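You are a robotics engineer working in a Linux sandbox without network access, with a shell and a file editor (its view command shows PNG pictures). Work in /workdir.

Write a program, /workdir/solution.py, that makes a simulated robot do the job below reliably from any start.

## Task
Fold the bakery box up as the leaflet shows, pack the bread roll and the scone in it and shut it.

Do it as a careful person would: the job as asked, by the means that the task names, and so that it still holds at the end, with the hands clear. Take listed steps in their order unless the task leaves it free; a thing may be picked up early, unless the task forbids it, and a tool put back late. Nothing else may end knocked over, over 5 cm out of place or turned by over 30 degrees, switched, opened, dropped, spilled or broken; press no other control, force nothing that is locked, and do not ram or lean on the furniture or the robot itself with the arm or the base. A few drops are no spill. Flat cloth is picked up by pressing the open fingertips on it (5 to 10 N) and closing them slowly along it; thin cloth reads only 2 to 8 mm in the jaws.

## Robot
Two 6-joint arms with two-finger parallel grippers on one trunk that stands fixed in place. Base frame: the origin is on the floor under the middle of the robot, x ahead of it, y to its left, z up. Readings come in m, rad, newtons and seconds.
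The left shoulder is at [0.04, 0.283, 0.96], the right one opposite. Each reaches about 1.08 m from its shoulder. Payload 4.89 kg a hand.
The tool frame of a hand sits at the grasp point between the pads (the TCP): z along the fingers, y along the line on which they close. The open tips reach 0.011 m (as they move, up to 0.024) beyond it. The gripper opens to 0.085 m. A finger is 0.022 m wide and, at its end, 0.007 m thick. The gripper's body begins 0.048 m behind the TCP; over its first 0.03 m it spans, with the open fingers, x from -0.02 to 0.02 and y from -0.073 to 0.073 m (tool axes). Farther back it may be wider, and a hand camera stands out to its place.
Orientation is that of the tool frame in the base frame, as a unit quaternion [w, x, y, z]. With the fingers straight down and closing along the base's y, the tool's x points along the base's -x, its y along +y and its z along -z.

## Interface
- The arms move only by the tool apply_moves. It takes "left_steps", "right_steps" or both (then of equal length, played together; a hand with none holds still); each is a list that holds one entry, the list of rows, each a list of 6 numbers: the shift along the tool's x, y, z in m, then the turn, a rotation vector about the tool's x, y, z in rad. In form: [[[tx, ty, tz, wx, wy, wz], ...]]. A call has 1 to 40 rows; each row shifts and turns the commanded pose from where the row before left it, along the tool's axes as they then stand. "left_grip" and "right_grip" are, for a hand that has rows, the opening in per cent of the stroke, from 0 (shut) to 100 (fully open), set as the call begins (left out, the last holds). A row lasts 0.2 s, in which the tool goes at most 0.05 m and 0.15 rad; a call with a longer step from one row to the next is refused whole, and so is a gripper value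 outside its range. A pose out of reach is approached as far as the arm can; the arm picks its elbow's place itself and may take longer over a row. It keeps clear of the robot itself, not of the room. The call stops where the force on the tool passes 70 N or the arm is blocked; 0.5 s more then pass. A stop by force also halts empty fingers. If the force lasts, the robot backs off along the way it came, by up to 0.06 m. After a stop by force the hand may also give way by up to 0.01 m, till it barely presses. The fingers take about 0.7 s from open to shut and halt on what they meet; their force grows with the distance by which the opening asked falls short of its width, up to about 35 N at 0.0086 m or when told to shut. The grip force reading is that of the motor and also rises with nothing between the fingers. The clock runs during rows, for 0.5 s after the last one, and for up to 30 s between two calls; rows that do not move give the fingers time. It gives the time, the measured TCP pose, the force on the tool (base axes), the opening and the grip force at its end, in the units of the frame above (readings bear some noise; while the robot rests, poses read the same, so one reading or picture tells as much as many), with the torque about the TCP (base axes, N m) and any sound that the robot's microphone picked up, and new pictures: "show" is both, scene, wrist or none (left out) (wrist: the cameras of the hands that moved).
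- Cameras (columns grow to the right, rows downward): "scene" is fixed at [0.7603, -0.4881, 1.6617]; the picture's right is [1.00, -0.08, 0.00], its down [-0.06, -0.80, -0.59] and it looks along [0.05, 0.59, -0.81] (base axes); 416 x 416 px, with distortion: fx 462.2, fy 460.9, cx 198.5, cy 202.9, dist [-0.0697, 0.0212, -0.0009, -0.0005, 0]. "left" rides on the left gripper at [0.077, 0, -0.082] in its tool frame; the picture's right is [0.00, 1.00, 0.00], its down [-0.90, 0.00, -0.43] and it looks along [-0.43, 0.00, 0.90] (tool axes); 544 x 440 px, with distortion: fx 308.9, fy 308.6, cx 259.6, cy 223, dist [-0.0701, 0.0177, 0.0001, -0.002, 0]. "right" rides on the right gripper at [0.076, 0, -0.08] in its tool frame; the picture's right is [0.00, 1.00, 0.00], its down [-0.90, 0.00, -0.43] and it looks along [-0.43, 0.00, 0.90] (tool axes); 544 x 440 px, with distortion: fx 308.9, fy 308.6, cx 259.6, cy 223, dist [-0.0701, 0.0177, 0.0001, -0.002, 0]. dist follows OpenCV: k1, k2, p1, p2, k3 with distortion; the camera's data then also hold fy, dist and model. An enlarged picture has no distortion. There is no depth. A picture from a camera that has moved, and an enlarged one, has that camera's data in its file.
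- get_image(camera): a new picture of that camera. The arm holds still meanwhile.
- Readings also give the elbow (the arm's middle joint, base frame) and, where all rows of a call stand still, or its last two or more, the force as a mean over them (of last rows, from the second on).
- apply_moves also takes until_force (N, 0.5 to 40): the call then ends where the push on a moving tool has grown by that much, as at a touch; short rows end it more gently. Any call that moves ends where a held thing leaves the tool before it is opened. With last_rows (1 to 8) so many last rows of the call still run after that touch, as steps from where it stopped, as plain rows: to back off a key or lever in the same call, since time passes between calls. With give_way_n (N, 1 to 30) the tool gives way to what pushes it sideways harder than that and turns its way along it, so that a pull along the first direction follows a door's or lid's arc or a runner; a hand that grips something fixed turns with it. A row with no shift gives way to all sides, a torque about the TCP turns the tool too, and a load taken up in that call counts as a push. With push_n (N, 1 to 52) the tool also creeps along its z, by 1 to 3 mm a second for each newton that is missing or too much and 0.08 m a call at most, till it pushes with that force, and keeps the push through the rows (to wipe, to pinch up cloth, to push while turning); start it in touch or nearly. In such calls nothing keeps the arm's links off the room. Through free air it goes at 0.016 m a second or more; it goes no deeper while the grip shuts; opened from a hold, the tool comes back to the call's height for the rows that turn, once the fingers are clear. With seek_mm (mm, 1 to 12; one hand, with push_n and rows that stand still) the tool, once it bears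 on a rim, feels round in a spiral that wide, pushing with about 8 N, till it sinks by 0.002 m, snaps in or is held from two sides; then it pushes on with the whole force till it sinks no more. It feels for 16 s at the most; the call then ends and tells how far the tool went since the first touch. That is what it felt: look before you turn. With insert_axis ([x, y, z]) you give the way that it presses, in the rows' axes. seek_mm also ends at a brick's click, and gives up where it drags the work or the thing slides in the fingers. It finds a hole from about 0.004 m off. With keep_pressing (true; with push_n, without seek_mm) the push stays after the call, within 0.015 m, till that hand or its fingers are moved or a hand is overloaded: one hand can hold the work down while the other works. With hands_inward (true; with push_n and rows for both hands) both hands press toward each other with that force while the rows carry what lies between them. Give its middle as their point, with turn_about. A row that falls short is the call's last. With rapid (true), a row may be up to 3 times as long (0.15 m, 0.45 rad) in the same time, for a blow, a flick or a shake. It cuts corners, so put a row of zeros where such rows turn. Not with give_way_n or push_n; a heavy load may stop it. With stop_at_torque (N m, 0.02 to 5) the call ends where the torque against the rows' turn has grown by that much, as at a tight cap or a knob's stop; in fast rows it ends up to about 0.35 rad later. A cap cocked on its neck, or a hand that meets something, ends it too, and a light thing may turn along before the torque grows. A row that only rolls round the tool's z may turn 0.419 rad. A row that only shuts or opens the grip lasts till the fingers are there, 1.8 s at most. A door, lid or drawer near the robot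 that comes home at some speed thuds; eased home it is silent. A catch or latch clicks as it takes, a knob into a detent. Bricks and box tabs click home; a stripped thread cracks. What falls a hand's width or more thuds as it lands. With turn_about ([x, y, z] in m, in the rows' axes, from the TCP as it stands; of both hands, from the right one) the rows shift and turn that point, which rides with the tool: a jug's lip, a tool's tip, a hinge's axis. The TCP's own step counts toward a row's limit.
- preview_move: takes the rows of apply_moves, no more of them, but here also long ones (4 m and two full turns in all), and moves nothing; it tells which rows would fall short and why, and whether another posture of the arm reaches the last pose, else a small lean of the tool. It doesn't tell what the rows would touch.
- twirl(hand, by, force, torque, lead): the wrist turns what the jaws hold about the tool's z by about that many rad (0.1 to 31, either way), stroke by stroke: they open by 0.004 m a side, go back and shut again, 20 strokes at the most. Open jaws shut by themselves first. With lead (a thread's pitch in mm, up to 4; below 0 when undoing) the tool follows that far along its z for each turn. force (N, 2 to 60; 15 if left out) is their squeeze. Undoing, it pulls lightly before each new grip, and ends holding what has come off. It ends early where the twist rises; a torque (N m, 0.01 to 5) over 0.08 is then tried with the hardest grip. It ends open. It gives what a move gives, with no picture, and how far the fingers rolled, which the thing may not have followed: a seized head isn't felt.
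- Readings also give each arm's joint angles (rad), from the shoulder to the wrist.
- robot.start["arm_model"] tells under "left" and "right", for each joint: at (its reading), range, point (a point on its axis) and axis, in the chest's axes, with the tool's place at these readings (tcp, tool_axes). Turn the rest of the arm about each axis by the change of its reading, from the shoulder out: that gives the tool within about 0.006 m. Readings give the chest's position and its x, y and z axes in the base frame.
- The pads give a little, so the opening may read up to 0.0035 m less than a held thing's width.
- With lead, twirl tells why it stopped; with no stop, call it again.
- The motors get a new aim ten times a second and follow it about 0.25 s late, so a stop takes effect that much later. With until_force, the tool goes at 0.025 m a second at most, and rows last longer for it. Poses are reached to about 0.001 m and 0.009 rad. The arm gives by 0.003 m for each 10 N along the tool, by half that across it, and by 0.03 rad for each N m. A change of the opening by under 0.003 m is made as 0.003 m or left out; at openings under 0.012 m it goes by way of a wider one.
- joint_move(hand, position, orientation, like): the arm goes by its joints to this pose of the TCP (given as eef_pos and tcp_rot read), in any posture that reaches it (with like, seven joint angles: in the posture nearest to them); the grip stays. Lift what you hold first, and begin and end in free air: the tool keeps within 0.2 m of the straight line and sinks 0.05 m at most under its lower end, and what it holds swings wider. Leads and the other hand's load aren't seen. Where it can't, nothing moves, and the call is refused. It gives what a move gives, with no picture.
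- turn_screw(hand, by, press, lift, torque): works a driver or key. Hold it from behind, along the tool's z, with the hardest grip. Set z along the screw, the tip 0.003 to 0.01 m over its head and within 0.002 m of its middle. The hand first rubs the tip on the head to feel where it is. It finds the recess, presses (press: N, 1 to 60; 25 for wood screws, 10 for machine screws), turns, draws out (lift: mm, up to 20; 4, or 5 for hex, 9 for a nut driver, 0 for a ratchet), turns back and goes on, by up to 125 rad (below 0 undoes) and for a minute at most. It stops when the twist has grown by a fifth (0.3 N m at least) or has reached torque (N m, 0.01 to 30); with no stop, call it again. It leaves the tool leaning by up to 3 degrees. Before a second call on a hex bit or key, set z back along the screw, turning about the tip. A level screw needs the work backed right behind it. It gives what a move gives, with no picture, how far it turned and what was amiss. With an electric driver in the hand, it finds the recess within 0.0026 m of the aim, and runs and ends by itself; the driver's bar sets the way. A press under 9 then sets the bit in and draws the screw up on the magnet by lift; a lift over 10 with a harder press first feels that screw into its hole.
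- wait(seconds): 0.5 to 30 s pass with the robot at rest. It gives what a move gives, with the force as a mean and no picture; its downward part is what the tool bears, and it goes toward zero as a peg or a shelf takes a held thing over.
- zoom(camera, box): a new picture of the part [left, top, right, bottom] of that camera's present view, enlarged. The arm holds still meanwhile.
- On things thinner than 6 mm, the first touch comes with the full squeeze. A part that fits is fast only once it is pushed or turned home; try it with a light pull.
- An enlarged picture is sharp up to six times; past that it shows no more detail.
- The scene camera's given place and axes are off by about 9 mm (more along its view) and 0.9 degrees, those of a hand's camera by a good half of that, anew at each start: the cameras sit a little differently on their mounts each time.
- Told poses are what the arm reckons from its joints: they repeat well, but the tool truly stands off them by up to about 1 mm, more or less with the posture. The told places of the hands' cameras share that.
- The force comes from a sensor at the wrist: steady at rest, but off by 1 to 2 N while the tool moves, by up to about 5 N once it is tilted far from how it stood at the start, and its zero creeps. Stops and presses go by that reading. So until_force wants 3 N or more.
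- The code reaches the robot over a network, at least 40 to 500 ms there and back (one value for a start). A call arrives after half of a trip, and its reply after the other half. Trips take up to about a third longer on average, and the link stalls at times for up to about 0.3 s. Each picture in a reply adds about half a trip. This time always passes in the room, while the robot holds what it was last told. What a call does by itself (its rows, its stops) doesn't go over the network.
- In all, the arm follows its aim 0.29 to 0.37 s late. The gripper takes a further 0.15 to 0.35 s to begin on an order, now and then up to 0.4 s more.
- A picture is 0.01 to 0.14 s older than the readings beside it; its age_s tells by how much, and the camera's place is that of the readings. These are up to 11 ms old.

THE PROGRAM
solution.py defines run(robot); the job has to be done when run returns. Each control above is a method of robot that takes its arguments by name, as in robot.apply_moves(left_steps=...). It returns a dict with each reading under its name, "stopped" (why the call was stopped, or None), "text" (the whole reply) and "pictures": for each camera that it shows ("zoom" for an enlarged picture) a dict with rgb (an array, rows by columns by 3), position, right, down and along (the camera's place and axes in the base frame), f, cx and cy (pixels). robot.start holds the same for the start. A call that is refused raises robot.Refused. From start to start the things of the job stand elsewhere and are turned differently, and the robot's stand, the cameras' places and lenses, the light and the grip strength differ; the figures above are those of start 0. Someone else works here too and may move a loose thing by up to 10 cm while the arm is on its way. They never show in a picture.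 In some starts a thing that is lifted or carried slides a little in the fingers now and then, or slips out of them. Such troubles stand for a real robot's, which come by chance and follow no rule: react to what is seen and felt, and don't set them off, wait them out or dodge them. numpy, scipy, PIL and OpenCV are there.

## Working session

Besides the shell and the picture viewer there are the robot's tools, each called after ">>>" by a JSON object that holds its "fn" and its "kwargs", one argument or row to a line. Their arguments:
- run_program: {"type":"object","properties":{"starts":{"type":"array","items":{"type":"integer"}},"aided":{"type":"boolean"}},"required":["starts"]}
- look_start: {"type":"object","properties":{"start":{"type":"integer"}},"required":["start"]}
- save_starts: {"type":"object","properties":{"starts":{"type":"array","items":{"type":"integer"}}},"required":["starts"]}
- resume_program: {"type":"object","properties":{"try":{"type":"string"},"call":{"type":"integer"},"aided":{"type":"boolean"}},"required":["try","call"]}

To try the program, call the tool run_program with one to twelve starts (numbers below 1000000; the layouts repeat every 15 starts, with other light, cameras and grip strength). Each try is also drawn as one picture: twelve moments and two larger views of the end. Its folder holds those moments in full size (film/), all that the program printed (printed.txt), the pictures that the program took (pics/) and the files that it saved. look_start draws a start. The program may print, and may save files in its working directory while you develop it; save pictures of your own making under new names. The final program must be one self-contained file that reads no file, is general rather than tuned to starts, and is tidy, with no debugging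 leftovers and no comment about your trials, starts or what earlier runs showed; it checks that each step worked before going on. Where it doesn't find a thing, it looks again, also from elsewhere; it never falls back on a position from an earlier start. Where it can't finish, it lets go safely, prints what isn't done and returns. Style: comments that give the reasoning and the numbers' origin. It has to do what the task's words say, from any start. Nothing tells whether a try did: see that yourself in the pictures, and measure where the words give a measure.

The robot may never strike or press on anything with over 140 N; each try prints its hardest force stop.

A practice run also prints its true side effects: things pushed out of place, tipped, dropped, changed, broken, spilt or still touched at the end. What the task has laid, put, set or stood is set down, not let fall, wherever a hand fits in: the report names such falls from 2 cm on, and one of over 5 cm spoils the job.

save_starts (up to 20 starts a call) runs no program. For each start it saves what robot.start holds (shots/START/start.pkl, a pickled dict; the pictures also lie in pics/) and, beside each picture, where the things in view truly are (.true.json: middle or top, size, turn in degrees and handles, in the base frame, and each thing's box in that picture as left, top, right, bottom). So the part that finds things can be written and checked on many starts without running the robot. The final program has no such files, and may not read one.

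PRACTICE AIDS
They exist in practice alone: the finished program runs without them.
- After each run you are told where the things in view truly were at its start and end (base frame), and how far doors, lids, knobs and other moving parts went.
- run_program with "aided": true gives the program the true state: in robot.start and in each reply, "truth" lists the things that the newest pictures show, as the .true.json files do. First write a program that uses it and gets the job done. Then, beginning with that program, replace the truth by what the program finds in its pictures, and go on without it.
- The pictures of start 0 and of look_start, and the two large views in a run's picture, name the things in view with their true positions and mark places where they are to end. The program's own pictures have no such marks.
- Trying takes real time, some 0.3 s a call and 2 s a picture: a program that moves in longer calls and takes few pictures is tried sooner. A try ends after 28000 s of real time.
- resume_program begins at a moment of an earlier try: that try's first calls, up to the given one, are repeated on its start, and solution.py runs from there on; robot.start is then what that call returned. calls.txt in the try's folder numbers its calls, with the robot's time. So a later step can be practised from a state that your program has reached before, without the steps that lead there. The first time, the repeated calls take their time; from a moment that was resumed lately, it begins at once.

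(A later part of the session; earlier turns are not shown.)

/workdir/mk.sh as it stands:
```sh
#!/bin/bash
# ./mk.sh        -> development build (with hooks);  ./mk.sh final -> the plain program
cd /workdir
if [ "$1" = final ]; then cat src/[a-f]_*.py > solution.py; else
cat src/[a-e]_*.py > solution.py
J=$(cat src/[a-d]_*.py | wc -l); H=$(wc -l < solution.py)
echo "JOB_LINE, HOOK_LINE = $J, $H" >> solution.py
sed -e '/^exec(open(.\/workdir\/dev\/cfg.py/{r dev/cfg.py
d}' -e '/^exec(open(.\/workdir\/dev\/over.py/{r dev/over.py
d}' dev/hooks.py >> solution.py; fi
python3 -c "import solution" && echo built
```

```bash
cd /workdir && sed -n 1,400p src/e_job.py
```

```text
# ---------------------------------------------------------------------- the job

class Job:
    def __init__(self, robot):
        self.hands = Hands(robot)
        self.mounts = {hand: np.eye(4) for hand in NAME}  # true camera poses against the told ones
        self.angles = {}     # the creases, as last seen or expected
        self.edge = None     # the table's front edge, and the view that it is taken from
        self.edge_view = None
        self.walls = []      # planes that the arms keep behind
        self.pastries = []   # where those that aren't packed were last seen, in the base frame
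        self.packed = []     # where the others lie, in the box's frame
        self.carrier = None  # the hand that holds a pastry
        self.clicked = set()  # the sides whose tabs were heard to go home
        self.table_felt = False
        self.lead = RIGHT    # the hand that takes the first part in a stage
        self.stand = None    # the blank's place for folding, in the edge's frame
        self.berth = None    # the box's place for packing and shutting

    @property
    def box(self):
        return self.hands.frame

    def strain(self, hand, T):
        return self.hands.arm[hand].strain(T, self.walls)

    # ------------------------------------------------------------------ looking

    def picture(self, hand):
        reply = self.hands.note(self.hands.robot.get_image(camera=NAME[hand]))
        return View(reply['pictures'][NAME[hand]], self.hands.opening(hand), self.mounts[hand])

    def look(self, hand, target, distance, headings, slants=(0, 10, 20, 30, 45), height=220):
        """A picture of a point of the base frame, from the first of these
        directions that the arm takes comfortably."""
        poses = [eye(target, distance, heading, slant) for slant in slants for heading in headings]
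        best = min(range(len(poses)), key=lambda i: self.strain(hand, poses[i]) + 0.5 * i / len(poses))
        self.hands.reach(hand, inv(self.box) @ poses[best], height, grip=85)
        self.hands.grip(hand, 85)
        return self.picture(hand)

    def look_at_box(self, hand, distance=340, turn=0, slants=(8, 18, 30, 40), aim=(0, 30, 0)):
        self.park(-hand)
        heading = yaw_of(self.box) + 90 + turn
        return self.look(hand, carry(self.box, aim), distance, (heading, heading + hand * 30), slants)

    def park(self, hand):
        """Out of the way, beside the box and above the open lid's wings."""
        x, y, z = self.box[:3, 3]
        spots = [pose((np.clip(x - 80, 440, 540), y - hand * aside, z + 250), axes(-Z, -X)) for aside in (340, 300, 260)]
        spot = min(spots, key=lambda spot: self.strain(hand, spot))
        if gap(spot, self.hands.told[hand])[0] > 60:
            self.hands.reach(hand, inv(self.box) @ spot, 220, grip=85)

    def survey(self):
        """Find the blank, the table and the pastries."""
        hands = self.hands
        # The hands start some 0.3 m above the work; from 0.15 m higher a camera takes in half the table.
        level = np.mean([hands.told[hand][2, 3] for hand in NAME]) - 280
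        for ahead in (650, 800, 500):
            hands.frame = flat_pose(ahead, 0, level, 0)
            views = [self.look(hand, np.array([ahead, -hand * 230, level]), 500, (0,), (10, 20, 30), 350)
                     for hand in NAME]
            score, box = max((search_card([view], {}, shift(hands.frame, z=z), 400, range(0, 360, 6))
                              for view in views for z in range(-100, 101, 25)), key=lambda found: found[0])
            if score > 0.33:
                break
        else:
            raise Trouble('the blank is nowhere to be seen')
        hands.frame, _ = fit(views, lambda x: (box @ flat_pose(*x), {}), np.array([20, 20, 30, 5]), WIDE_SPANS)
        self.find_table(views)
        self.search_pastries()

    def find_table(self, views):
        """Its front edge: roughly from the first views, then from right above it."""
        centre = self.box[:3, 3]
        edges = [find_edge(view, centre) for view in views]
        for rough in [edge for edge in edges if edge is not None] + [flat_pose(*centre - 150 * X, -90)]:
            target = carry(rough, (carry(inv(rough), centre)[0], 120, 0))
            hand = LEFT if target[1] > 0 else RIGHT
            self.park(-hand)
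            view = self.look(hand, target, 400, yaw_of(rough) + 90 + np.array([0, 30, -30, 60, -60]), (8, 13))
            self.edge, self.edge_view = find_edge(view, centre), view
            if self.edge is not None and carry(inv(self.edge), view.camera[:3, 3])[1] > 0:
                break
        else:
            raise Trouble("the table's edge is not to be seen")
        # A wall may stand at either end of the table, unless the robot itself is there.
        for side, end in zip((LEFT, RIGHT), table_ends(views + [view], self.edge)):
            normal = side * self.edge[:3, 0]
            offset = normal @ carry(self.edge, end * X)
            if offset > normal @ self.hands.arm[side].points[0] + 100:
                self.walls.append((normal, offset))

    def search_pastries(self):
        """Their rough places; the table is searched till both are accounted for."""
        middle = carry(inv(self.edge), self.box[:3, 3])[0]
        spots = [(RIGHT, 330, 220), (LEFT, -330, 220), (RIGHT, 200, 380), (LEFT, -200, 380), (RIGHT, 150, 100)]
        for hand, along, depth in spots:
            target = carry(self.edge, (middle + along, depth, 30))
            self.park(-hand)
            view = self.look(hand, target, 420, (yaw_of(self.edge) + 90, 0), (10, 25, 35, 45))
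            for place in find_pastries(view, target, 330):
                on_table = 10 < carry(inv(self.edge), place)[1] < 500
                known = self.pastries + [carry(self.box, spot) for spot in self.packed]
                if on_table and len(known) < 2 and all(np.linalg.norm(place - other) > 45 for other in known):
                    self.pastries.append(place)
            if len(self.pastries + self.packed) == 2:
                return
        raise Trouble('the two pastries are not to be seen')

    def locate(self, view, moved=()):
        """Take the box's pose and its creases' angles from a view, if it shows them."""
        guesses = [self.angles]
        if 'lid' in moved and self.bent('lid', 70):  # a lid whose flap has missed springs back to 55 degrees
            guesses.append({**self.angles, 'lid': 55, 'flap': 50})
        found = [read_box(view, self.box, guess, moved) for guess in guesses]
        if max(share for *_, share in found) < 0.78:  # it may be further off than that search reaches
            for guess in guesses:
                score, rough = search_card([view], guess, self.box, 130, range(-60, 61, 4))
                found.append(read_box(view, rough, guess, moved))
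                # A flat blank's silhouette is proof enough, which helps till the cameras are calibrated.
                if not guess and score > 0.33:
                    found.append((rough, guess, 0.58))
        box, angles, share = max(found, key=lambda reading: reading[2])
        # A shut box has so plain an outline that a half open one bears out 0.7 of it.
        if share < (0.78 if angles.get('lid', 0) > 70 else 0.58):
            return False
        self.hands.frame, self.angles = box, angles
        return True

    def check(self, hand, *moved):
        """Look at the box after the creases `moved` were worked on; if need be from elsewhere."""
        for hand, distance, turn in ((hand, 340, 0), (hand, 380, hand * 50), (-hand, 440, 0)):
            view = self.look_at_box(hand, distance, turn)
            if self.locate(view, moved):
                return view
        raise Trouble('the box is not to be made out')

    def calibrate(self):
        """The cameras sit some 5 mm and 0.5 degrees off their told poses, which is 10 mm on
        the table. Views of the flat blank from three sides only agree once that is undone."""
        views = {}
        for hand in (LEFT, RIGHT):
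            views[hand] = []
            for turn, distance in ((-65, 400), (65, 400), (0, 330)):
                views[hand].append(self.look_at_box(hand, distance, turn, (5, 15, 25, 35), (0, 70, 0)))
        self.locate(views[RIGHT][-1])
        box = self.box

        def model(x):
            for hand, error in zip(NAME, x[3:].reshape(2, 6)):
                self.mounts[hand][:] = pose(error[:3], cv2.Rodrigues(error[3:] * DEG)[0])
            return box @ flat_pose(x[0], x[1], 0, x[2]), {}

        scales = np.array([15, 15, 2] + [5, 5, 5, 0.6, 0.6, 0.6] * 2)
        self.hands.frame, _ = fit(views[LEFT] + views[RIGHT], model, scales, WIDE_SPANS)
        edge = find_edge(self.edge_view, self.box[:3, 3])
        if edge is not None:
            self.edge = edge

    # ----------------------------------------------------------- moving the box

    def room(self, box):
        """How far the card keeps from the pastries' board, whose corners lie 75 mm from them."""
        points = rim(box, self.angles)[:, None, :2]
        return np.linalg.norm(points - np.array(self.pastries)[:, :2], axis=2).min() - 75

    def choose_place(self, reach, leads, stands):
        """Where the arms take a stage's poses best: the place in the edge's frame, with
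        one of the given (depth, turn), and which hand is to lead."""
        here = carry(inv(self.edge), self.box[:3, 3])[0]
        poses = {lead: reach(lead) for lead in leads}

        def cost(choice):
            box = self.edge @ choice[0]
            distance, turn = gap(box, self.box)
            return (sum(self.strain(hand, box @ T) for hand, T in poses[choice[1]])
                    + max(0, 1 - self.room(box) / 40) ** 2 + distance / 2000 + turn / 200)

        def best(middle, offsets):
            return min(((flat_pose(middle + along, depth, 0, turn), lead)
                        for along in offsets for depth, turn in stands for lead in leads), key=cost)

        return best(best(here, range(-180, 181, 90))[0][0, 3], (0, -25, 25, -50, 50))

    def drag_path(self, goal):
        """Poses of the box on its way to the goal: by way of a point that keeps it off
        the board, and without swinging it further back, where the leaflet stands."""
        def depth(box):
            return carry(inv(self.edge), rim(box, self.angles))[:, 1].max()

        def leg(start, end):
            # Two fingertips turn the box only while it slides, by a degree in 4 mm. Where
            # the way is too short for that, they go round small circles as well.
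            distance, angle = gap(start, end)
            laps = np.ceil(4 * angle / (2 * np.pi * 12)) if distance < 4 * angle - 4 else 0
            return [pose(self.edge[:3, :3] @ (12 * Y - rot(Z, 360 * laps * t) @ (12 * Y))) @ blend(start, end, t)
                    for t in np.linspace(0, 1, int(10 * laps or 6) + 1)[1:]]

        room, limit = min(15, self.room(self.box), self.room(goal)), max(depth(self.box), depth(goal))

        def cost(way):
            return (max(room - self.room(box) for box in way) + max(depth(box) - limit for box in way) / 2
                    + sum(gap(*step)[0] for step in zip([self.box] + way, way)) / 50)

        vias = [pose(blend(self.box, goal, moved)[:3, 3] + aside * self.edge[:3, 0],
                     blend(self.box, goal, turned)[:3, :3])
                for moved in (0.5, 0, 1) for turned in (0.5, 0, 1) for aside in (0, -50, 50)]
        return min([leg(self.box, goal)] + [leg(self.box, via) + leg(via, goal) for via in vias], key=cost)

    def drag(self, goal):
        """Two fingertips press on the floor with about 15 N, which holds better
        on card than card does on the table, and slide the box."""
        hands, flat = self.hands, not self.angles
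        opening, spot = (76, 10 * Y) if flat else (56, -8 * Y)
        # The tips lose about 6 % of the way and a quarter of the turn by slipping.
        wanted = inv(self.box) @ goal
        beyond = flat_pose(*1.06 * wanted[:3, 3], 1.3 * yaw_of(wanted) + np.clip(yaw_of(wanted), -0.7, 0.7))
        moves = [inv(self.box) @ box for box in self.drag_path(self.box @ beyond)]
        grips = [(hand, tip(spot + CARD * Z, rot(Z, turn) @ DOWN, opening))
                 for turn in ((0, 180) if flat else (0,)) for hand in (RIGHT, LEFT)]
        hand, press = min(grips, key=lambda grip: round(sum(
            self.strain(grip[0], shift(self.box @ move @ grip[1], z=z))
            for move in (np.eye(4), moves[len(moves) // 2], moves[-1]) for z in (0, 140)), 1))
        self.park(-hand)
        hands.reach(hand, shift(press, z=90), 150, grip=opening)
        if not self.table_felt:
            self.feel_table(hand, press)
        press = shift(press, z=-6)
        hands.go(hand, shift(press, z=12), step=25)
        hands.go(hand, press, step=5, rest=1)
        hands.go(hand, *[move @ press for move in moves], step=10, turn=2.5, rest=1)
        hands.go(hand, shift(moves[-1] @ press, z=20), step=10)
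        hands.frame = self.box @ wanted
        return hand

    def feel_down(self, hand, start, depth):
        """Lower the hand till it touches. Returns the tool's pose at which the touch begins."""
        hands = self.hands
        hands.go(hand, start, step=25, rest=3)
        free = hands.force(hand)[2]
        if hands.go(hand, shift(start, z=-depth), step=2.5, until=3):
            return None
        hands.go(hand, shift(hands.aim(hand), z=-1), rest=3)
        return shift(hands.at(hand), z=(hands.force(hand)[2] - free) / 30)

    def feel_table(self, hand, press):
        touched = self.feel_down(hand, shift(press, z=25), 55)
        if touched is None:
            raise Trouble('the table is not where it was seen')
        error = touched[2, 3] - press[2, 3]
        self.hands.frame, self.edge = shift(self.box, z=error), shift(self.edge, z=error)
        self.pastries = [place + error * Z for place in self.pastries]
        self.table_felt = True

    def lies_at(self, place, along, across):
        """Whether the flat blank's ends would lie within `along` and `across` the
        edge of where they do at `place`, which is given in the edge's frame."""
        ends = np.array([-190 * X, 190 * X])
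        return np.all(np.abs(carry(inv(self.edge @ place) @ self.box, ends) - ends)[:, :2] < (along, across))

    def bring_to(self, place, along, across):
        for _ in range(6):
            if self.lies_at(place, along, across):
                return
            goal = self.edge @ place
            self.check(self.drag(blend(self.box, goal, 75 / max(75, gap(self.box, goal)[1]))))
        raise Trouble('the box does not slide to where it is wanted')

    def set_up(self):
        if self.stand is None:
            # The hand whose shoulder lies more in front of the box leads.
            self.lead = LEFT if yaw_of(self.edge) < -105 else RIGHT
            place, _ = self.choose_place(body_reach, [self.lead], [(OVERHANG, 0)])
            spot = carry(self.edge, place[:3, 3])
            # The blank stays well on the table till the cameras can be trusted.
            self.bring_to(shift(place, y=40), 35, 30)
            self.calibrate()
            self.stand = pose((carry(inv(self.edge), spot)[0], OVERHANG, 0))
        self.bring_to(self.folding_place(), 15, 4)

    def folding_place(self):
        """Rocking the blank turns it by 2 degrees and draws it 2 mm toward the robot."""
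        return shift(self.stand, y=-2) if self.angles else self.stand @ flat_pose(0, 0, 0, -2 * self.lead)

    def at_edge(self):
        return self.stand is not None and self.lies_at(self.folding_place(), 30, 10.5)

    # -------------------------------------------------------- folding the body

    def swing(self, hand, kind, start, end, others=lambda angle: {}):
        steps = np.linspace(start, end, 2 + int(abs(end - start) / 7))
        self.hands.go(hand, *[push(hand, kind, angle, others(angle)) for angle in steps], step=10, rest=2)

    def press(self, hand, where, depth, opening, height=110):
        """Bring the tips over where(hand, 0) and press them down by `depth`."""
        if self.hands.aim(-hand)[2, 3] > 170:  # it has just had a look
            self.park(-hand)
        self.hands.reach(hand, where(hand, 20), height, grip=opening)
        self.hands.go(hand, where(hand, 5), where(hand, -depth), step=6, rest=1)

    def back_wall(self):
        """The back wall lies on the table, out of a finger's reach. One hand rocks
        the blank over the edge, the other goes in behind the wall and keeps it up
        while the floor is laid down again."""
        hands, holder, hand = self.hands, self.lead, -self.lead
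        entry = push(hand, 'back', 0, rock=45, clear=20)
        self.press(holder, clamp, 5, 62)
        hands.reach(hand, shift(entry, hand * 90), 0, grip=0)
        hands.go(holder, *[clamp(holder, -5, rock) for rock in np.linspace(0, 45, 12)], step=4, rest=2)
        hands.go(hand, entry, push(hand, 'back', 0, rock=45, clear=9), step=20, rest=2)
        rocks = np.linspace(45, 0, 13)
        hands.together({holder: [clamp(holder, rock / 15 - 8, rock) for rock in rocks],
                        hand: [push(hand, 'back', 70 * (1 - rock / 45), rock=rock) for rock in rocks]}, rest=2)
        # The clamp is in the wall's way from 85 degrees on. A first set lets the
        # wall stand while the holder changes to a flatter hold.
        self.swing(hand, 'back', 70, 82)
        hands.wait(5)
        self.swing(hand, 'back', 82, 55)
        hands.go(hand, push(hand, 'back', 45, clear=14))
        hands.go(holder, clamp(holder, 30))
        self.press(holder, low_pin, 9, 68, 0)
        self.swing(hand, 'back', 55, 155)
        hands.wait(12)
        self.swing(hand, 'back', 155, 80)
        self.angles.update({'back': 83, 'lid': -16, ('back ear', LEFT): -7, ('back ear', RIGHT): -7})
        hands.go(hand, shift(hands.aim(hand), hand * 100, 10, 40))
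        hands.go(holder, low_pin(holder, 15))
        self.check(holder, 'back', 'lid')

    def front_wall(self):
        """The front wall overhangs the table, so a finger gets under it."""
        hands, hand = self.hands, self.lead
        start = push(hand, 'front', 0)
        hands.reach(hand, shift(start, hand * 60, -32, 110), 110, grip=0)
        self.press(-hand, side_pin, 9, 50)
        hands.go(hand, shift(start, 0, -32, 60), shift(start, 0, -32, -28), shift(start, 0, -5, -28))
        hands.go(hand, start, step=8, rest=2)
        self.swing(hand, 'front', 0, 150)
        hands.wait(12)
        self.swing(hand, 'front', 150, 70)
        self.angles.update({'front': 85, ('front ear', LEFT): -7, ('front ear', RIGHT): -7})
        hands.go(hand, shift(hands.aim(hand), 0, -15, 60), shift(hands.aim(hand), hand * 80, -15, 80))
        self.check(-hand, 'front')

    def hold_side(self, hand):
        self.press(hand, straddle, 9, 30)

    def ear(self, hand, kind):
        hands, wall = self.hands, kind.split()[0]

        def walls(angle):
            # On a wall that leans inward the ear would scrape the floor and catch
            # in the slot, so the finger takes it along a rising path.
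            return {wall: np.interp(angle, (0, 70), (self.angles[wall], min(self.angles[wall], 74)))}

        hands.reach(hand, beside_ear(hand, kind, walls(0), True), 120, grip=0)
        hands.go(hand, beside_ear(hand, kind, walls(0), False), push(hand, kind, 0, walls(0)), step=15)
        self.swing(hand, kind, 0, 152, walls)
        hands.wait(5)
        self.swing(hand, kind, 152, 65, walls)
        self.angles[kind, hand] = 88
        hands.go(hand, back_off(hands.aim(hand), 70))

    def straighten(self, hand, kind):
        """Bending the ears lets the walls sag outward. A wall under 84 degrees
        holds its ears so high that a side can't roll over them."""
        hands, start = self.hands, min(self.angles[kind], 82) - 20
        x, y, z = {'front': (20, -30, 50), 'back': (110, 10, 30)}[kind]
        away = shift(push(hand, kind, start), hand * x, y, z)
        hands.reach(hand, away, 120, grip=0)
        hands.go(hand, push(hand, kind, start))
        self.swing(hand, kind, start, 95)
        hands.wait(3)
        self.swing(hand, kind, 95, start)
        self.angles[kind] = 85
        hands.go(hand, away, shift(away, hand * 190 - away[0, 3], -away[1, 3], 40))  # round the lid's wing

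    def raise_side(self, hand):
        """Lift the side by its overhanging corner, push it up against the ears
        and roll the inner wall over them."""
        # The finger, 22 mm wide, has to pass the table's edge and still reach under the corner, at y = -46.
        hands, edge = self.hands, -carry(inv(self.edge) @ self.box, hand * 200 * X)[1]
        y = np.clip(edge - 17, -47, -43)
        hands.reach(hand, shift(beside_side(hand, y - 7), z=42), 110, grip=0)
        if not hands.go(hand, beside_side(hand, y - 7), step=5, until=6):
            raise Trouble("a finger meets the table's edge")
        hands.go(hand, beside_side(hand, y), under_side(hand, 0, y, 30, 8), step=6, turn=4, rest=1)
        lift = [(10, y, 30, 8), (20, y, 33, 8), (28, -40, 38, 6), (37, -20, 43, 3)]
        hands.go(hand, *[under_side(hand, *key) for key in lift], behind_side(hand, 45, 0, 28, 45, 0), step=10, rest=1)
        hands.go(hand, behind_side(hand, 50, 0, 28, 45, 48), grip=48, step=8, rest=2)
        over = [(60, 0, 32, 45), (75, 0, 36, 45), (90, 0, 38, 45), (90, 15, 38, 45), (90, 30, 36, 45),
                (90, 45, 34, 45), (90, 60, 32, 45), (90, 75, 30, 45), (90, 90, 29, 45), (90, 100, 31, 40),
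                (90, 110, 35, 35), (90, 122, 42, 25)]
        hands.go(hand, *[behind_side(hand, *key, 48) for key in over], step=8, rest=2)

    def catch_side(self, hand):
```

```bash
cd /workdir && sed -n 400,800p src/e_job.py; cat src/f_run.py
```

```text
    def catch_side(self, hand):
        """A side that didn't lock stands half up. The outer finger pushes it
        upright before the inner one rolls it over the ears again."""
        hands = self.hands
        hands.reach(hand, cupping(hand, 165, 40), 120, grip=85)
        hands.go(hand, cupping(hand, 135, 16), cupping(hand, 100, 18), cupping(hand, 83, 22), step=8, rest=1)
        for roll, outward in ((75, 40), (95, 38), (110, 33), (122, 25)):
            around, opening = around_side(hand, roll, outward)
            hands.go(hand, around, grip=opening, step=4, turn=3, rest=3)

    def lock_side(self, hand):
        """Pinch the double wall shut. The pads then wipe the inner wall down,
        which seats the wall's top on the ears and the tab in its slot."""
        hands, clicks = self.hands, self.hands.clicks
        for roll, outward in ((135, 20), (145, 15), (155, 10), (165, 5), (173, 0), (180, 0)):
            around, opening = around_side(hand, roll, outward)
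            hands.go(hand, around, grip=opening, step=4, turn=3, rest=3)
        hands.go(hand, shift(around, z=-8), step=2, rest=2)
        self.angles.update(side_angles(hand, 90, 180), front=89, back=89)
        # The tab scrapes over the floor and may stall short of its slot, where friction alone
        # keeps the wall up for a while. Only the click tells that it is home.
        for _ in range(4):
            hands.grip(hand, 3)
            hands.grip(hand, 30)
            hands.rise(hand, 105)
            if hands.clicks == clicks:
                self.press(hand, on_top, 5, 0, 0)
                hands.rise(hand, 105)
            if hands.clicks > clicks:
                self.clicked.add(hand)
                break
            hands.grip(hand, 30)
            hands.go(hand, around, step=15)
        hands.rise(hand, 105)

    def fold_ears(self, hand):
        self.hold_side(-hand)
        for kind in ('back ear', 'front ear'):
            if self.angles[kind, hand] < 72:
                self.ear(hand, kind)
        self.hands.rise(-hand, 110)
        self.check(hand, *UPRIGHT, *EARS)

    def fold_side(self, hand):
        self.hold_side(-hand)
        if not self.locked(-hand):
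            for wall in UPRIGHT:
                self.straighten(hand, wall)
        if self.bent(('outer', hand), 20):
            self.catch_side(hand)
        else:
            self.raise_side(hand)
        self.lock_side(hand)
        self.hands.rise(-hand, 110)
        self.check(hand, *UPRIGHT, *side_angles(hand, 0, 0))

    def bent(self, crease, angle):
        return self.angles.get(crease, 0) > angle

    def locked(self, side):
        """A side that comes loose springs back to about 50 degrees."""
        return side in self.clicked and self.bent(('outer', side), 78)

    # ------------------------------------------------------------------ packing

    def pastries_in(self, view, place, reach):
        """The pastries that a view shows round a place, nearest first; all in the box's frame."""
        found = [carry(inv(self.box), spot) for spot in find_pastries(view, carry(self.box, place), reach)]
        return sorted(found, key=lambda spot: np.linalg.norm(spot - place))

    def free_spot(self):
        """The first place in the box that leaves room for a pastry and the inner finger."""
        for x, y, turn in SPOTS:
            finger = (x, y) - np.sign(x) * 33 * rot(Z, turn)[:2, 0]
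            if all(np.linalg.norm(other[:2] - (x, y)) > 54 and np.linalg.norm(other[:2] - finger) > 35
                   for other in self.packed):
                return x, y, turn
        # One has slipped into the middle, and has to be set aside first.
        self.pastries.append(carry(self.box, self.packed.pop()))
        return SPOTS[0]

    def grasp_angles(self, hand, place, others):
        """The turn and lean to take a pastry with: as upright as the arm's reach
        allows, and with the gripper clear of the card and the other pastry."""
        card = rim(np.eye(4), self.angles)
        # Obstacles, how far the gripper reaches out at their height, and the room that it needs from there.
        obstacles = [(card, 44, 12), (card[card[:, 2] > 70], 70, 25), (np.reshape(others, (-1, 3)), 46, 52)]

        def cost(choice):
            turn, forward = choice
            jaws = np.linspace(-1, 1, 9)[:, None] * rot(Z, turn)[:2, 0]
            crowded = sum(room - cdist(place[:2] + out * jaws, points[:, :2]).min(initial=room)
                          for points, out, room in obstacles)
            return (sum(self.strain(hand, self.box @ holding(place, z, *choice)) for z in (10, 90))
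                    + forward / 30 + abs(turn) / 300 + crowded / 8)

        return min(((turn, forward) for turn in range(-90, 91, 15) for forward in (0, 8, 16, 24, 32)), key=cost)

    def pick(self, hand):
        """Take the first of the loose pastries by its sides; False if it isn't in the fingers."""
        hands, place = self.hands, carry(inv(self.box), self.pastries[0])
        height = 225 if np.linalg.norm(place - 80 * Y) < 220 else 140  # over the open lid, if that is near
        view = self.look(hand, self.pastries.pop(0), height + 75, (0, 50, -50, 100, -100, 150, -150),
                         (0, 12, 25), height)
        found = [spot for spot in self.pastries_in(view, place, 140)
                 if all(np.linalg.norm((spot - other)[:2]) > 30 for other in self.packed)]
        if not found:
            return False
        place = found[0]
        self.pastries.insert(0, carry(self.box, place))
        turn, forward = self.grasp_angles(hand, place, found[1:] + self.packed)
        over = partial(holding, place, turn=turn, forward=forward)
        hands.reach(hand, over(85), height, grip=78)
        if not self.pastries_in(self.picture(hand), place, 14):  # it has been moved meanwhile
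            return False
        # The open tips feel for the board or the table, except where the knuckles would meet the walls.
        lowest = SET_HEIGHT if np.all(np.abs(place[:2]) < (160, 130)) else 3
        touched = self.feel_down(hand, over(52, opening=78), 52 - lowest)
        support = 0 if touched is None else touched[2, 3] - over(0, opening=78)[2, 3]
        if support > 22:  # a finger has come down on the pastry
            return False
        hands.go(hand, over(max(support + GRIP_HEIGHT, lowest)), step=10)
        # The roll is 57 mm across and the scone 52. A squeeze of 5 mm holds them, one of 9 mm
        # spoils them. The jaws move by 3 mm at the least, and only the roll resists the first two steps.
        hands.grip(hand, 60)
        if self.nip(hand, 53.9) + self.nip(hand, 50.8) < 1:
            self.nip(hand, 47.7)
        return True

    def nip(self, hand, opening):
        """Close the jaws to `opening` and return their mean force there."""
        self.hands.grip(hand, opening, carrying=True)
        forces = []
        for _ in range(4):
            self.hands.wait(0.5)
            forces.append(self.hands.squeeze(hand))
        return np.mean(forces[1:])  # on a thing that they touch, the jaws may first open and close anew

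    def bring_over(self, hand, spot):
        """Carry the pastry low to the box's side, and from there over the wall to `spot`.
        Returns False if it leaves the fingers on the way."""
        hands, (*_, turn) = self.hands, spot
        place, *others = carry(inv(self.box), self.pastries)
        gate = np.array([hand * 190, 20])  # beside the box and in front of the lid's wing
        passes_other = any((other - place)[:2] @ (gate - place[:2]) > 0 for other in others)
        height, path = (70 if passes_other else 36), []
        lifted = shift(hands.aim(hand), z=height - tips_height(hands.aim(hand)))
        if abs(place[0]) < 190 and place[1] > 55:
            path.append(shift(lifted, gate[0] - place[0]))
        if abs(place[0]) >= 190 or place[1] > 55:
            path.append(holding(gate, height, turn))
        path += [shift((path or [lifted])[-1], z=OVER_WALL - height), holding(spot, OVER_WALL, turn)]
        return hands.go(hand, lifted, step=5, rest=2, carrying=True) and hands.squeeze(hand) > 0.3 and all(
            hands.travel(hand, goal, step=20, carrying=True) for goal in path)

    def set_down(self, hand):
        """Lower the pastry as far as the knuckles let it, and open the fingers a little."""
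        hands = self.hands
        standing = shift(hands.aim(hand), z=SET_HEIGHT - tips_height(hands.aim(hand)))
        hands.go(hand, standing, step=4, until=3, carrying=True)
        hands.grip(hand, 60)
        self.carrier = None

    def packer(self):
        """The hand on whose side the next pastry lies."""
        return LEFT if self.pastries and carry(inv(self.box), self.pastries[0])[0] < -60 else RIGHT

    def pack(self):
        """Carry the nearest pastry into the box, and see what then lies in there."""
        hands, spot = self.hands, self.free_spot()
        if not self.pastries:
            self.search_pastries()
        self.pastries.sort(key=lambda place: np.linalg.norm(place - self.box[:3, 3]))
        hand = self.packer()
        self.park(-hand)
        if self.pick(hand):
            self.carrier = hand
            if self.bring_over(hand, spot):
                self.set_down(hand)
            self.carrier = None
            # Whether it was set down or has slipped out, it now lies under the hand.
            self.pastries = self.pastries[1:] + [np.r_[hands.measured(hand)[:2, 3], self.box[2, 3] + 22]]
        hands.go(hand, shift(hands.aim(hand), z=max(0, 90 - tips_height(hands.aim(hand)))), step=15)
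        self.packed = list(filter(inside, self.pastries_in(self.check(hand), 20 * Z, 80)))[:2]
        outside = [place for place in self.pastries if not inside(carry(inv(self.box), place))]
        self.pastries = outside[:2 - len(self.packed)]

    # ---------------------------------------------------------- shutting the lid

    def hold_lid(self, hand, outward):
        """The open fingers come down over the lid, which leans back, draw it upright
        and pinch it 20 mm below the flap's crease."""
        hands = self.hands

        def at(height, y):
            return astride_lid(hand, height, y, outward)

        hands.reach(hand, at(155, 35), 225, grip=80)
        hands.go(hand, at(120, 35), at(105, 25), step=25)
        hands.go(hand, at(105, -8), at(80, -8), grip=22, step=12)
        self.angles.update(LID_UP)
        hands.go(hand, at(80, 0), grip=0, rest=3)

    def fold_wing(self, hand):
        hands = self.hands
        self.park(hand)
        self.hold_lid(-hand, 25 if hand == self.lead else 0)
        entry = push(hand, 'wing', 0, LID_UP, clear=14)
        hands.reach(hand, shift(entry, hand * 40), 190, grip=0)
        hands.go(hand, entry, push(hand, 'wing', 0, LID_UP))
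        self.swing(hand, 'wing', 0, 163, lambda angle: LID_UP)
        hands.wait(5)
        self.swing(hand, 'wing', 163, 70, lambda angle: LID_UP)
        self.angles['wing', hand] = 95
        hands.go(hand, back_off(hands.aim(hand), 70))
        hands.grip(-hand, 40)
        self.angles.update(lid=-11)
        hands.go(-hand, shift(hands.aim(-hand), z=80), step=25)
        self.check(-hand, 'lid', ('wing', hand))

    def hold_rim(self, hand, overlap):
        """Hold the box down by a side wall, with about 15 N."""
        self.hands.reach(hand, shift(on_rim(hand, 30, overlap), hand * 25), 0, grip=50)
        self.hands.go(hand, on_rim(hand, 4, overlap), step=15)
        self.hands.go(hand, on_rim(hand, -9, overlap), step=4, rest=1)
        self.assure_hold(hand)

    def assure_hold(self, hand):
        """A hand that presses stands about 6 mm short of its aim."""
        if self.hands.at(hand)[2, 3] < self.hands.aim(hand)[2, 3] + 3:
            raise Trouble(f'the {NAME[hand]} hand has no hold on the box')

    def fold_flap(self):
        """The hand that holds the lid slides up onto the flap and turns it over. It is left
        at about 55 degrees: its spring against the front wall is what will keep the lid shut."""
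        hands, hand = self.hands, self.lead
        self.park(-hand)
        self.hold_lid(hand, 0)
        self.hold_rim(-hand, 10)
        hands.grip(hand, 6)
        hands.go(hand, astride_flap(hand, 0, 0), step=15)
        hands.go(hand, *[astride_flap(hand, -30 * t, 112 * t) for t in np.linspace(0, 1, 15)], rest=1)
        hands.wait(4)
        self.angles.update(flap=55, lid=-11)
        # Turning the fingers back with the flap would lift the box, so they open wide instead.
        hands.go(hand, back_off(hands.aim(hand), 12), grip=80, step=4, rest=3)
        hands.go(hand, back_off(hands.aim(hand), 50))
        hands.go(-hand, on_rim(-hand, 40, 10), step=10)
        self.check(hand, 'lid', 'flap')

    def reopen(self, hand):
        """After a tuck that has missed, the lid stays half shut and has lost the spring
        that the next tuck bends the flap against. Bending it backward restores that."""
        hands, flap = self.hands, self.angles['flap']
        start = shift(before_flap(hand, self.angles['lid'], flap), y=-20)
        hands.reach(hand, shift(start, z=60), 220, grip=0)
        self.hold_rim(-hand, 5.5)
        hands.go(hand, start)
        hands.go(hand, *[before_flap(hand, lid, flap) for lid in np.linspace(self.angles['lid'], -40, 16)], step=10)
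        hands.wait(12)
        hands.go(hand, *[before_flap(hand, lid, flap) for lid in np.linspace(-40, 30, 8)], step=15)
        self.angles.update(lid=10)
        hands.go(hand, shift(hands.aim(hand), 0, -15, 60))
        hands.go(-hand, on_rim(-hand, 40, 5.5), step=10)
        self.check(hand, 'lid', 'flap')

    def tuck(self, hand):
        """The front finger wipes the lid forward, slides over its crease and bends the flap to
        116 degrees, at which it passes 10 mm inside the front wall (at 103 it lands on it).
        Both fingers take lid and flap down till that is 14 mm in, then the front one lets go."""
        hands = self.hands
        hands.reach(hand, wiping(hand, 102, 215), 215, grip=TUCK_OPENING)
        self.hold_rim(-hand, 5.5)
        hands.go(hand, wiping(hand, 102, 132))
        for goal in (wiping(hand, 60, 134), wiping(hand, 20, 132), wiping(hand, -15, 126), on_flap(hand, 46, 60)):
            hands.go(hand, goal, step=10)
            self.assure_hold(-hand)
        hands.go(hand, *[on_flap(hand, 46 + 4 * t, 60 + 56 * t) for t in np.linspace(0, 1, 8)],
                 *[on_flap(hand, lid, 116) for lid in np.linspace(53, 70, 6)], step=8)
        hands.go(hand, on_lid(hand, 72, 48, 10), on_lid(hand, 76, 43, 5), step=6)

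    def shut(self):
        hands, hand = self.hands, self.lead
        if self.bent('lid', 68):  # the flap is in, or the lid wouldn't stay there
            hands.reach(hand, on_lid(hand, 65, 43, 6), 215, grip=TUCK_OPENING)
        else:
            if self.bent('lid', 30):
                self.reopen(hand)
            self.tuck(hand)
        hands.go(hand, on_lid(hand, 82, 35, 2), on_lid(hand, 90, 28, -1), step=6, rest=1)
        # The longer the lid's crease is held, the less it springs.
        hands.go(hand, shift(hands.aim(hand), z=-3), rest=1)
        hands.wait(12)
        self.angles.update(lid=90, flap=90)
        hands.go(hand, shift(hands.aim(hand), z=40), step=5, rest=3)
        hands.rise(-hand, 110)
        self.check(hand, 'lid', 'flap')
        self.park(hand)

    def move_in(self):
        stands = [(75, 0), (100, 0)] + [(depth, side * turn) for depth, turn in ((85, 22), (92, 30), (120, 30))
                                        for side in NAME]
        self.berth, self.lead = self.choose_place(partial(lid_reach, self.packer()), (RIGHT, LEFT), stands)
        self.bring_to(self.berth, 22, 18)

    def at_berth(self):
        return self.berth is not None and self.lies_at(self.berth, 45, 45)

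    def plan(self):
        """The steps in the leaflet's order: what each is to achieve, whether that is so
        by what was last seen, and how it is done. A step that has come undone, such as
        an ear that has sprung back, is thereby taken up again."""
        lead, body = self.lead, self.locked(LEFT) and self.locked(RIGHT)
        flap = self.bent('flap', 33) or self.bent('lid', 30)
        steps = [('find the blank and the pastries', self.edge is not None and self.pastries + self.packed, self.survey),
                 ("draw the blank to the table's edge", body or self.berth is not None or self.at_edge(), self.set_up),
                 ('fold the back wall up', self.bent('back', 62), self.back_wall),
                 ('fold the front wall up', self.bent('front', 62), self.front_wall)]
        steps += [(f'fold the {NAME[side]} ears in', self.bent(('outer', side), 20) or all(
            self.bent(ear, 72) for ear in EARS if ear[1] == side), partial(self.fold_ears, side)) for side in (lead, -lead)]
        steps += [(f'lock the {NAME[side]} side wall', self.locked(side), partial(self.fold_side, side))
                  for side in (-lead, lead)]
        return steps + [
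            ('slide the box back onto the table', self.packed or self.at_berth(), self.move_in),
            ('pack one pastry', len(self.packed) > 0, self.pack),
            ('pack the other pastry', len(self.packed) > 1, self.pack),
            *[(f"fold the lid's {NAME[side]} wing in", self.bent(('wing', side), 86) or flap,
               partial(self.fold_wing, side)) for side in (lead, -lead)],
            ('fold the tuck flap in', flap, self.fold_flap),
            ('shut the lid', self.bent('lid', 85), self.shut)]

    def retreat(self):
        """Let go of everything, draw the hands back along their fingers and raise them."""
        hands = self.hands
        for hand in sorted(NAME, key=lambda hand: hands.force(hand)[2]):  # the one that holds the box down goes last
            try:
                if self.carrier == hand:
                    self.set_down(hand)
                hands.grip(hand, min(85, hands.opening(hand) + 12))
                if hands.aim(hand)[2, 3] < 215:
                    hands.go(hand, back_off(hands.aim(hand), 50), step=10)
                    hands.rise(hand, 215)
            except (Trouble, hands.robot.Refused) as trouble:
                print(f'The {NAME[hand]} hand is not clear: {trouble}')

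    def attempt(self, what, action):
        """Run a step; True if it runs to its end."""
        try:
            action()
            return True
        except Exception as trouble:  # whatever has gone wrong, the hands are to let go
            print(f'Trouble at "{what}": {trouble}')
            self.retreat()
            return False

    def take_stock(self):
        if self.edge is not None:
            self.check(self.lead, *self.angles)

    def work(self):
        """Take up the first step that isn't done, till there is none or one has had
        its six tries. Returns what is left to do."""
        def to_do():
            return [(what, action) for what, done, action in self.plan() if not done]

        tries, left = Counter(), to_do()
        while left and tries[left[0][0]] < 6:
            what, action = left[0]
            tries[what] += 1
            # After a step that broke off, nothing about the box is known till it has been seen.
            if not any(self.attempt(what, action) for action in (action, self.take_stock, self.take_stock)):
                break
            left = to_do()
        return [what for what, _ in left]


def run(robot):
    job = Job(robot)
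    left = job.work()
    if left:
        job.retreat()
        print('Not done: ' + '; '.join(left) + '.')
    else:
        print('The box is folded, packed and shut.')
```

```bash
cd /workdir && cat dev/hooks.py dev/cfg.py dev/over.py; cat tools/tr.py tools/ed.py
```

```text
# ================================================================ DEV HOOKS
import pickle, traceback, sys, time, glob
exec(open('/workdir/dev/cfg.py').read())
EDGES={0:(45,458),4:(45,498),5:(0,500),7:(0,600),8:(0,600),9:(0,650),**{k:(0,550) for k in (1,2,3,6,13)},**{k:(0,400) for k in (10,11,12,14)}}
TN={'front wall':'front','back wall':'back','lid':'lid','tuck flap':'flap'}
for _s,_n in NAME.items():
    for _k,_t in (('front ear','front ear'),('back ear','back ear'),('outer','outer wall'),('top','wall top'),('inner','inner wall'),('wing','lid wing')): TN[_n+' '+_t]=(_k,_s)
def short(k): return {'front':'F','back':'B'}.get(k,k) if isinstance(k,str) else 'lr'[k[1]>0]+{'front ear':'fe','back ear':'be','outer':'o','top':'t','inner':'i','wing':'w'}[k[0]]
def fm(v,n=0): return ' '.join('%.*f'%(n,x) for x in v)
def fa(a,brief=True): return ' '.join('%s%.0f'%(short(k),v) for k,v in sorted(a.items(),key=lambda kv:short(kv[0])) if abs(v)>1.6 and not (brief and k[0] in('front ear','back ear','outer','top','inner') and abs(v-90)<2.5))
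def fp(T): return '(%.1f %.1f %.1f y%.1f)'%(*T[:3,3],yaw_of(T))
class Spy:
    def __init__(s,robot):
        s.Refused=robot.Refused; s.r=robot; s.start=dict(robot.start); s.truth={}; s.n=0; s.out=open('trace.txt','w'); s.job=None; s.t=robot.start['time_s']; s.take(robot.start); s.shots=[]; s.prev={}; s.cpu=time.process_time()
    def take(s,rep):
        t=rep.get('truth'); s.fresh=set()
        for th in (t['things'] if isinstance(t,dict) else t or []): s.truth[th['name']]=th; s.fresh.add(th['name'])
    def box(s):
        b=s.truth.get('bakery box'); return b and flat_pose(b['centre'][0]*1000,b['centre'][1]*1000,740,b['yaw'])
    def angles(s): return {TN[k[11:]]:v['now'] for k,v in s.truth.items() if k[11:] in TN and 'now' in v}
    def pastries(s): return {k:np.array(s.truth[k]['centre'])*1000 for k in ('bread roll','scone') if k in s.truth}
    def keep(s,states,st):
        try: states.append(pickle.loads(pickle.dumps(st))); pickle.dump(states,open('states.pkl','wb'))
        except Exception as e: s.log('  # no state',repr(e))
    def log(s,*a): print(*a,file=s.out,flush=True)
    def __getattr__(s,name):
        def call(**k):
            cpu=time.process_time()-s.cpu
            rep=getattr(s.r,name)(**k); s.n+=1; s.take(rep); s.t=rep.get('time_s',s.t); J=s.job; H=J.hands
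            f=sys._getframe(1); st=[]
            while f:
                if isinstance(f.f_locals.get('self'),Job) and f.f_code.co_name not in('<lambda>',) and f.f_lineno<HOOK_LINE: st.append('%s:%d'%(f.f_code.co_name,f.f_lineno-JOB_LINE))
                f=f.f_back
            o='%d %.0f %s %s'%(s.n,s.t,{'apply_moves':'','get_image':'PIC'}.get(name,name),'>'.join(st[::-1][-3:]))
            if 'left_eef_pos' in rep:
                H.reading=rep
                for h in NAME:
                    F=H.force(h)
                    if NAME[h]+'_steps' in k or np.linalg.norm(F)>3: o+=' %s[%s] F[%s] w%.1f/%.1f'%('LR'[h>0],fm(carry(H.at(h),tip_length(H.opening(h))*Z)),fm(F,1),H.opening(h),H.squeeze(h))
            if s.box() is not None:
                cur={'a':fa({k:v for k,v in s.angles().items()})+''.join(' ~'+short(TN[k[11:]]) for k in s.truth if k[11:] in TN and k not in s.fresh and 'bakery box' in s.fresh and abs(s.truth[k]['now'])>1.6),'b':fp(inv(H.frame)@s.box())+('' if not s.truth['bakery box']['tilt'] else 't%s'%s.truth['bakery box']['tilt']),'p':' '.join(fm(v) +';' for v in s.pastries().values())}
                o+=' | '+' '.join(v for kk,v in cur.items() if s.prev.get(kk)!=v or kk=='a'); s.prev=cur
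                if 'bakery box' not in s.fresh: o+=' (old)'
            if rep.get('heard'): o+=' !!'+str(rep['heard'])
            if rep.get('stopped'): o+=' STOP '+rep['stopped']
            if cpu>2: o+=' cpu%.0f'%cpu
            s.log(o); s.cpu=time.process_time()
            return rep
        return call
class DevJob(Job):
    def picture(s,hand):
        S=s.hands.robot; v=super().picture(hand); f=sys._getframe(1); st=[]
        while f:
            if isinstance(f.f_locals.get('self'),Job): st.append(f.f_code.co_name)
            f=f.f_back
        S.shots.append(dict(n=S.n,hand=hand,step=s.step,stack=st,opening=s.hands.opening(hand),mount=s.mounts[hand].copy(),box=s.box.copy(),angles=dict(s.angles),edge=s.edge,tool=s.hands.measured(hand),
            true_box=S.box(),true_angles=S.angles(),pastries=S.pastries(),fresh=set(S.fresh),truth=dict(S.truth)))
        pickle.dump(S.shots,open('shots.pkl','wb'))
        return v
    def state(s):
        return dict({k:v for k,v in s.__dict__.items() if k not in('hands','edge_view')},H={k:v for k,v in s.hands.__dict__.items() if k not in('robot','reading','arm')},arms={h:a.__dict__ for h,a in s.hands.arm.items()},truth=s.hands.robot.truth,n=s.hands.robot.n)
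    def attempt(s,what,action):
        S=s.hands.robot; i=[p[0] for p in s.plan()].index(what) if what in [p[0] for p in s.plan()] else -1; shaken=action==s.take_stock
        if i>LAST: raise KeyboardInterrupt
        if what in s.seen: print('look:' if shaken else 'again:',what,'call',S.n,fa(s.angles),'| true',fa(S.angles()))
        def logged():
            try: action()
            except (Trouble,S.Refused): raise
            except Exception: S.log(traceback.format_exc()); print('BUG'); raise
        s.seen.add(what); s.step=i; S.log('=====',i,what,'(look)' if shaken else ''); ok=super().attempt(what,logged)
        S.keep(S.states,dict(t=S.t,state=s.state())); S.log('== done',i,'call',S.n,'box',fp(s.box),fa(s.angles)); return ok
exec(open('/workdir/dev/over.py').read())
def run(robot):
    S=Spy(robot); first=0
    if 'arm_model' not in S.start: S.start={**pickle.load(open('/workdir/shots/14/start.pkl','rb')),**S.start}
    J=DevJob(S); S.job=J
    J.step=0; exact=True; J.seen=set(); S.states=[]
    if robot.start['time_s']>0.5:
        FROM,SCRIPT=RESUMES[min(RESUMES,key=lambda t:abs(t-robot.start['time_s']))]
        ST=pickle.load(open(glob.glob('/workdir/runs/'+FROM.replace('/','_start'))[0]+'/states.pkl','rb'))
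        hit=[st for st in ST if st['t']<robot.start['time_s']+0.35][-1]; exact=abs(hit['t']-robot.start['time_s'])<0.35
        st=dict(hit['state']); J.hands.__dict__.update(st.pop('H')); [J.hands.arm[h].__dict__.update(d) for h,d in st.pop('arms').items()]; S.truth={**st.pop('truth'),**S.truth}; S.n=st.pop('n'); J.__dict__.update(st); print('resumed',exact)
        if 'clicked' not in st: J.clicked={h for h in NAME if J.bent(('outer',h),78)}
        if not exact:
            J.hands.told={h:J.hands.measured(h) for h in NAME}; J.hands.frame=shift(S.box(),z=J.box[2,3]-740); J.angles={k:v for k,v in S.angles().items() if abs(v)>2}
    what=''; J.seen=set()
    try:
        if robot.start['time_s']>0.5 and SCRIPT: SCRIPT(J,S)
        left=J.work()
        if left: J.retreat()
        print('LEFT %s'%left[0] if left else 'ALL DONE','t=%.0f'%S.t,fa(S.angles()))
    except KeyboardInterrupt: print('STOPPED t=%.0f'%S.t,fa(S.angles()))
    except Trouble as e:
        print('TROUBLE in',what,':',e,'t=%.0f call %d'%(S.t,S.n),fa(S.angles())); S.log(traceback.format_exc())
    except Exception as e:
        print('BUG in',what,repr(e)[:200]); S.log(traceback.format_exc())
LAST=99
def fix(J,S): J.check(J.lead,'lid','flap')
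RESUMES={0:('043/114',fix)}
# truth overrides for the parts of vision that aren't written yet
class DevJob(DevJob):
    def true_edge(s):
        c=s.hands.robot.box()[:3,3] if not hasattr(s,'E') else None
        if c is not None:
            best=min(range(15),key=lambda k:np.linalg.norm(LAY[k]-c[:2])); a,d=EDGES[best]; s.E=flat_pose(0,0,740,a-90)@pose(d*Y)
        return s.E
    def report(s,what):
        S=s.hands.robot
        if S.box() is None: return
        e=inv(s.true_edge())@s.edge if s.edge is not None else np.eye(4)
        e=e@pose(carry(inv(s.edge),s.box[:3,3])[0]*X) if s.edge is not None else e
        S.log('  #',what,'box err',fp(inv(S.box())@s.box),'edge err %.1f z%.1f y%.2f'%(e[1,3],e[2,3],yaw_of(e)))
    def survey(s):
        S=s.hands.robot; S.box() is None or s.true_edge(); super().survey(); s.report('survey'); S.log('  # pastries',np.round(s.pastries),'walls',s.walls)
    def calibrate(s):
        super().calibrate(); s.report('calibrate'); s.hands.robot.log('  # mounts',[(m[:3,3].round(1),(turn_between(np.eye(4),m)/DEG).round(2)) for m in s.mounts.values()])
    def locate(s,view,moved=()):
        S=s.hands.robot; ok=super().locate(view,moved); T=S.angles()
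        q=support(view,s.box,s.angles)/max(contour(view,s.box,s.angles)[3].sum(),50)+0.4
        S.log('  # locate',ok,'q%.2f'%q,*([] if S.box() is None else ['err',fp(inv(S.box())@s.box),' '.join('%s%.0f/%.0f'%(short(k),v,T.get(k,999)) for k,v in s.angles.items() if abs(v-T.get(k,999))>3)]))
        return ok
    def pastries_in(s,view,place,reach):
        S=s.hands.robot; f=super().pastries_in(view,place,reach); P=[carry(inv(s.box),q) for q in S.pastries().values()]
        S.log('  # pastries reach',reach,'seen',[fm(p[:2]) for p in f],'true',[fm(p) for p in P]); return f
EXTRA=('straight','side','wing','shut')
import json
LAY={}
for k in range(15):
    for f in glob.glob(f'/workdir/shots/{k}/pics/*.true.json'):
        for t in json.load(open(f))['things']:
            if t['name']=='bakery box': LAY[k]=np.array(t['centre'][:2])*1000
"""tr.py RUN FROM TO [all]: compact trace"""
import sys,re,glob
d=glob.glob('/workdir/runs/'+sys.argv[1].replace('/','_start'))[0]; a,b=int(sys.argv[2]),int(sys.argv[3]); prev={}; n=0; pf={}
for l in open(d+'/trace.txt'):
    l=l.rstrip(); m=re.match(r'(\d+) (\d+) (\S*) (\S*)(.*)',l)
    if not m:
        if a<=n<=b and (l.startswith('=====') or l.startswith('  #')): print(l[:200])
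        continue
    n=int(m[1]); head,_,tail=m[5].partition(' | '); head,_,t2=head.partition(' STOP '); tail,_,stop=tail.partition(' STOP '); stop=stop or t2
    ang=dict(re.findall(r'(?<![~\w.(])([FB]|lid|flap|[lr](?:fe|be|[otiw]))(-?\d+)',re.sub(r'\(.*?\)','',tail)))
    ch=' '.join(k+ang.get(k,'.') for k in sorted({*ang,*prev}) if ang.get(k)!=prev.get(k)); prev=ang
    box=''.join(re.findall(r'\(-?[\d.]+ .*?\)(?:t\d+)?',tail)); box=re.sub(r'\((\S+) (\S+) \S+ (\S+)\)',r'(\1 \2 \3)',box)
    ps=' '.join(re.findall(r'-?\d+ -?\d+ \d+;',tail)); heard=' '.join(re.findall(r'!!.*',l))[:20]
    hs=''
    for h,p,F,w,f in re.findall(r'([LR])\[(.*?)\] F\[(.*?)\] w([\d.]+)/([\d.]+)',head):
        F=[round(float(x)) for x in F.split()]; p_=[int(x) for x in p.split()]
        same=h in pf and max(abs(x-y) for x,y in zip(pf[h][0],p_))<2 and max(abs(x-y) for x,y in zip(pf[h][1],F))<3 and abs(pf[h][2]-float(w))<1.5
        if not same: hs+=' %s[%s]'%(h,p)+(' F%s'%','.join(map(str,F)) if max(map(abs,F))>1 else '')+(' w%s/%s'%(w,f) if h not in pf or abs(pf[h][2]-float(w))>1.5 else ''); pf[h]=(p_,F,float(w))
    tag='>'.join(m[4].split('>')[-2:]); quiet=re.search(r'park|look',m[4]) and not (ch or box or stop or ps)
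    if a<=n<=b and (not quiet or len(sys.argv)>4):
        print(n,m[3],tag+hs,'|',ch,box,ps,heard,('STOP '+('let go' if 'left the tool' in stop else 'touch' if 'as much' in stop else stop[:90])) if stop else '')
class Ed:
    def __init__(s,p): s.p='/workdir/'+p; s.s=open(s.p).read()
    def sub(s,a,b,cnt=1):
        assert s.s.count(a)>=1,a
        s.s=s.s.replace(a,b,cnt); return s
    def between(s,a,b,new):
        i=s.s.index(a); j=s.s.index(b,i) if b else len(s.s); s.s=s.s[:i]+new+s.s[j:]; return s
    def save(s): open(s.p,'w').write(s.s)
```

```bash
cd /workdir && ./mk.sh && nproc
```

```text
built
2
```

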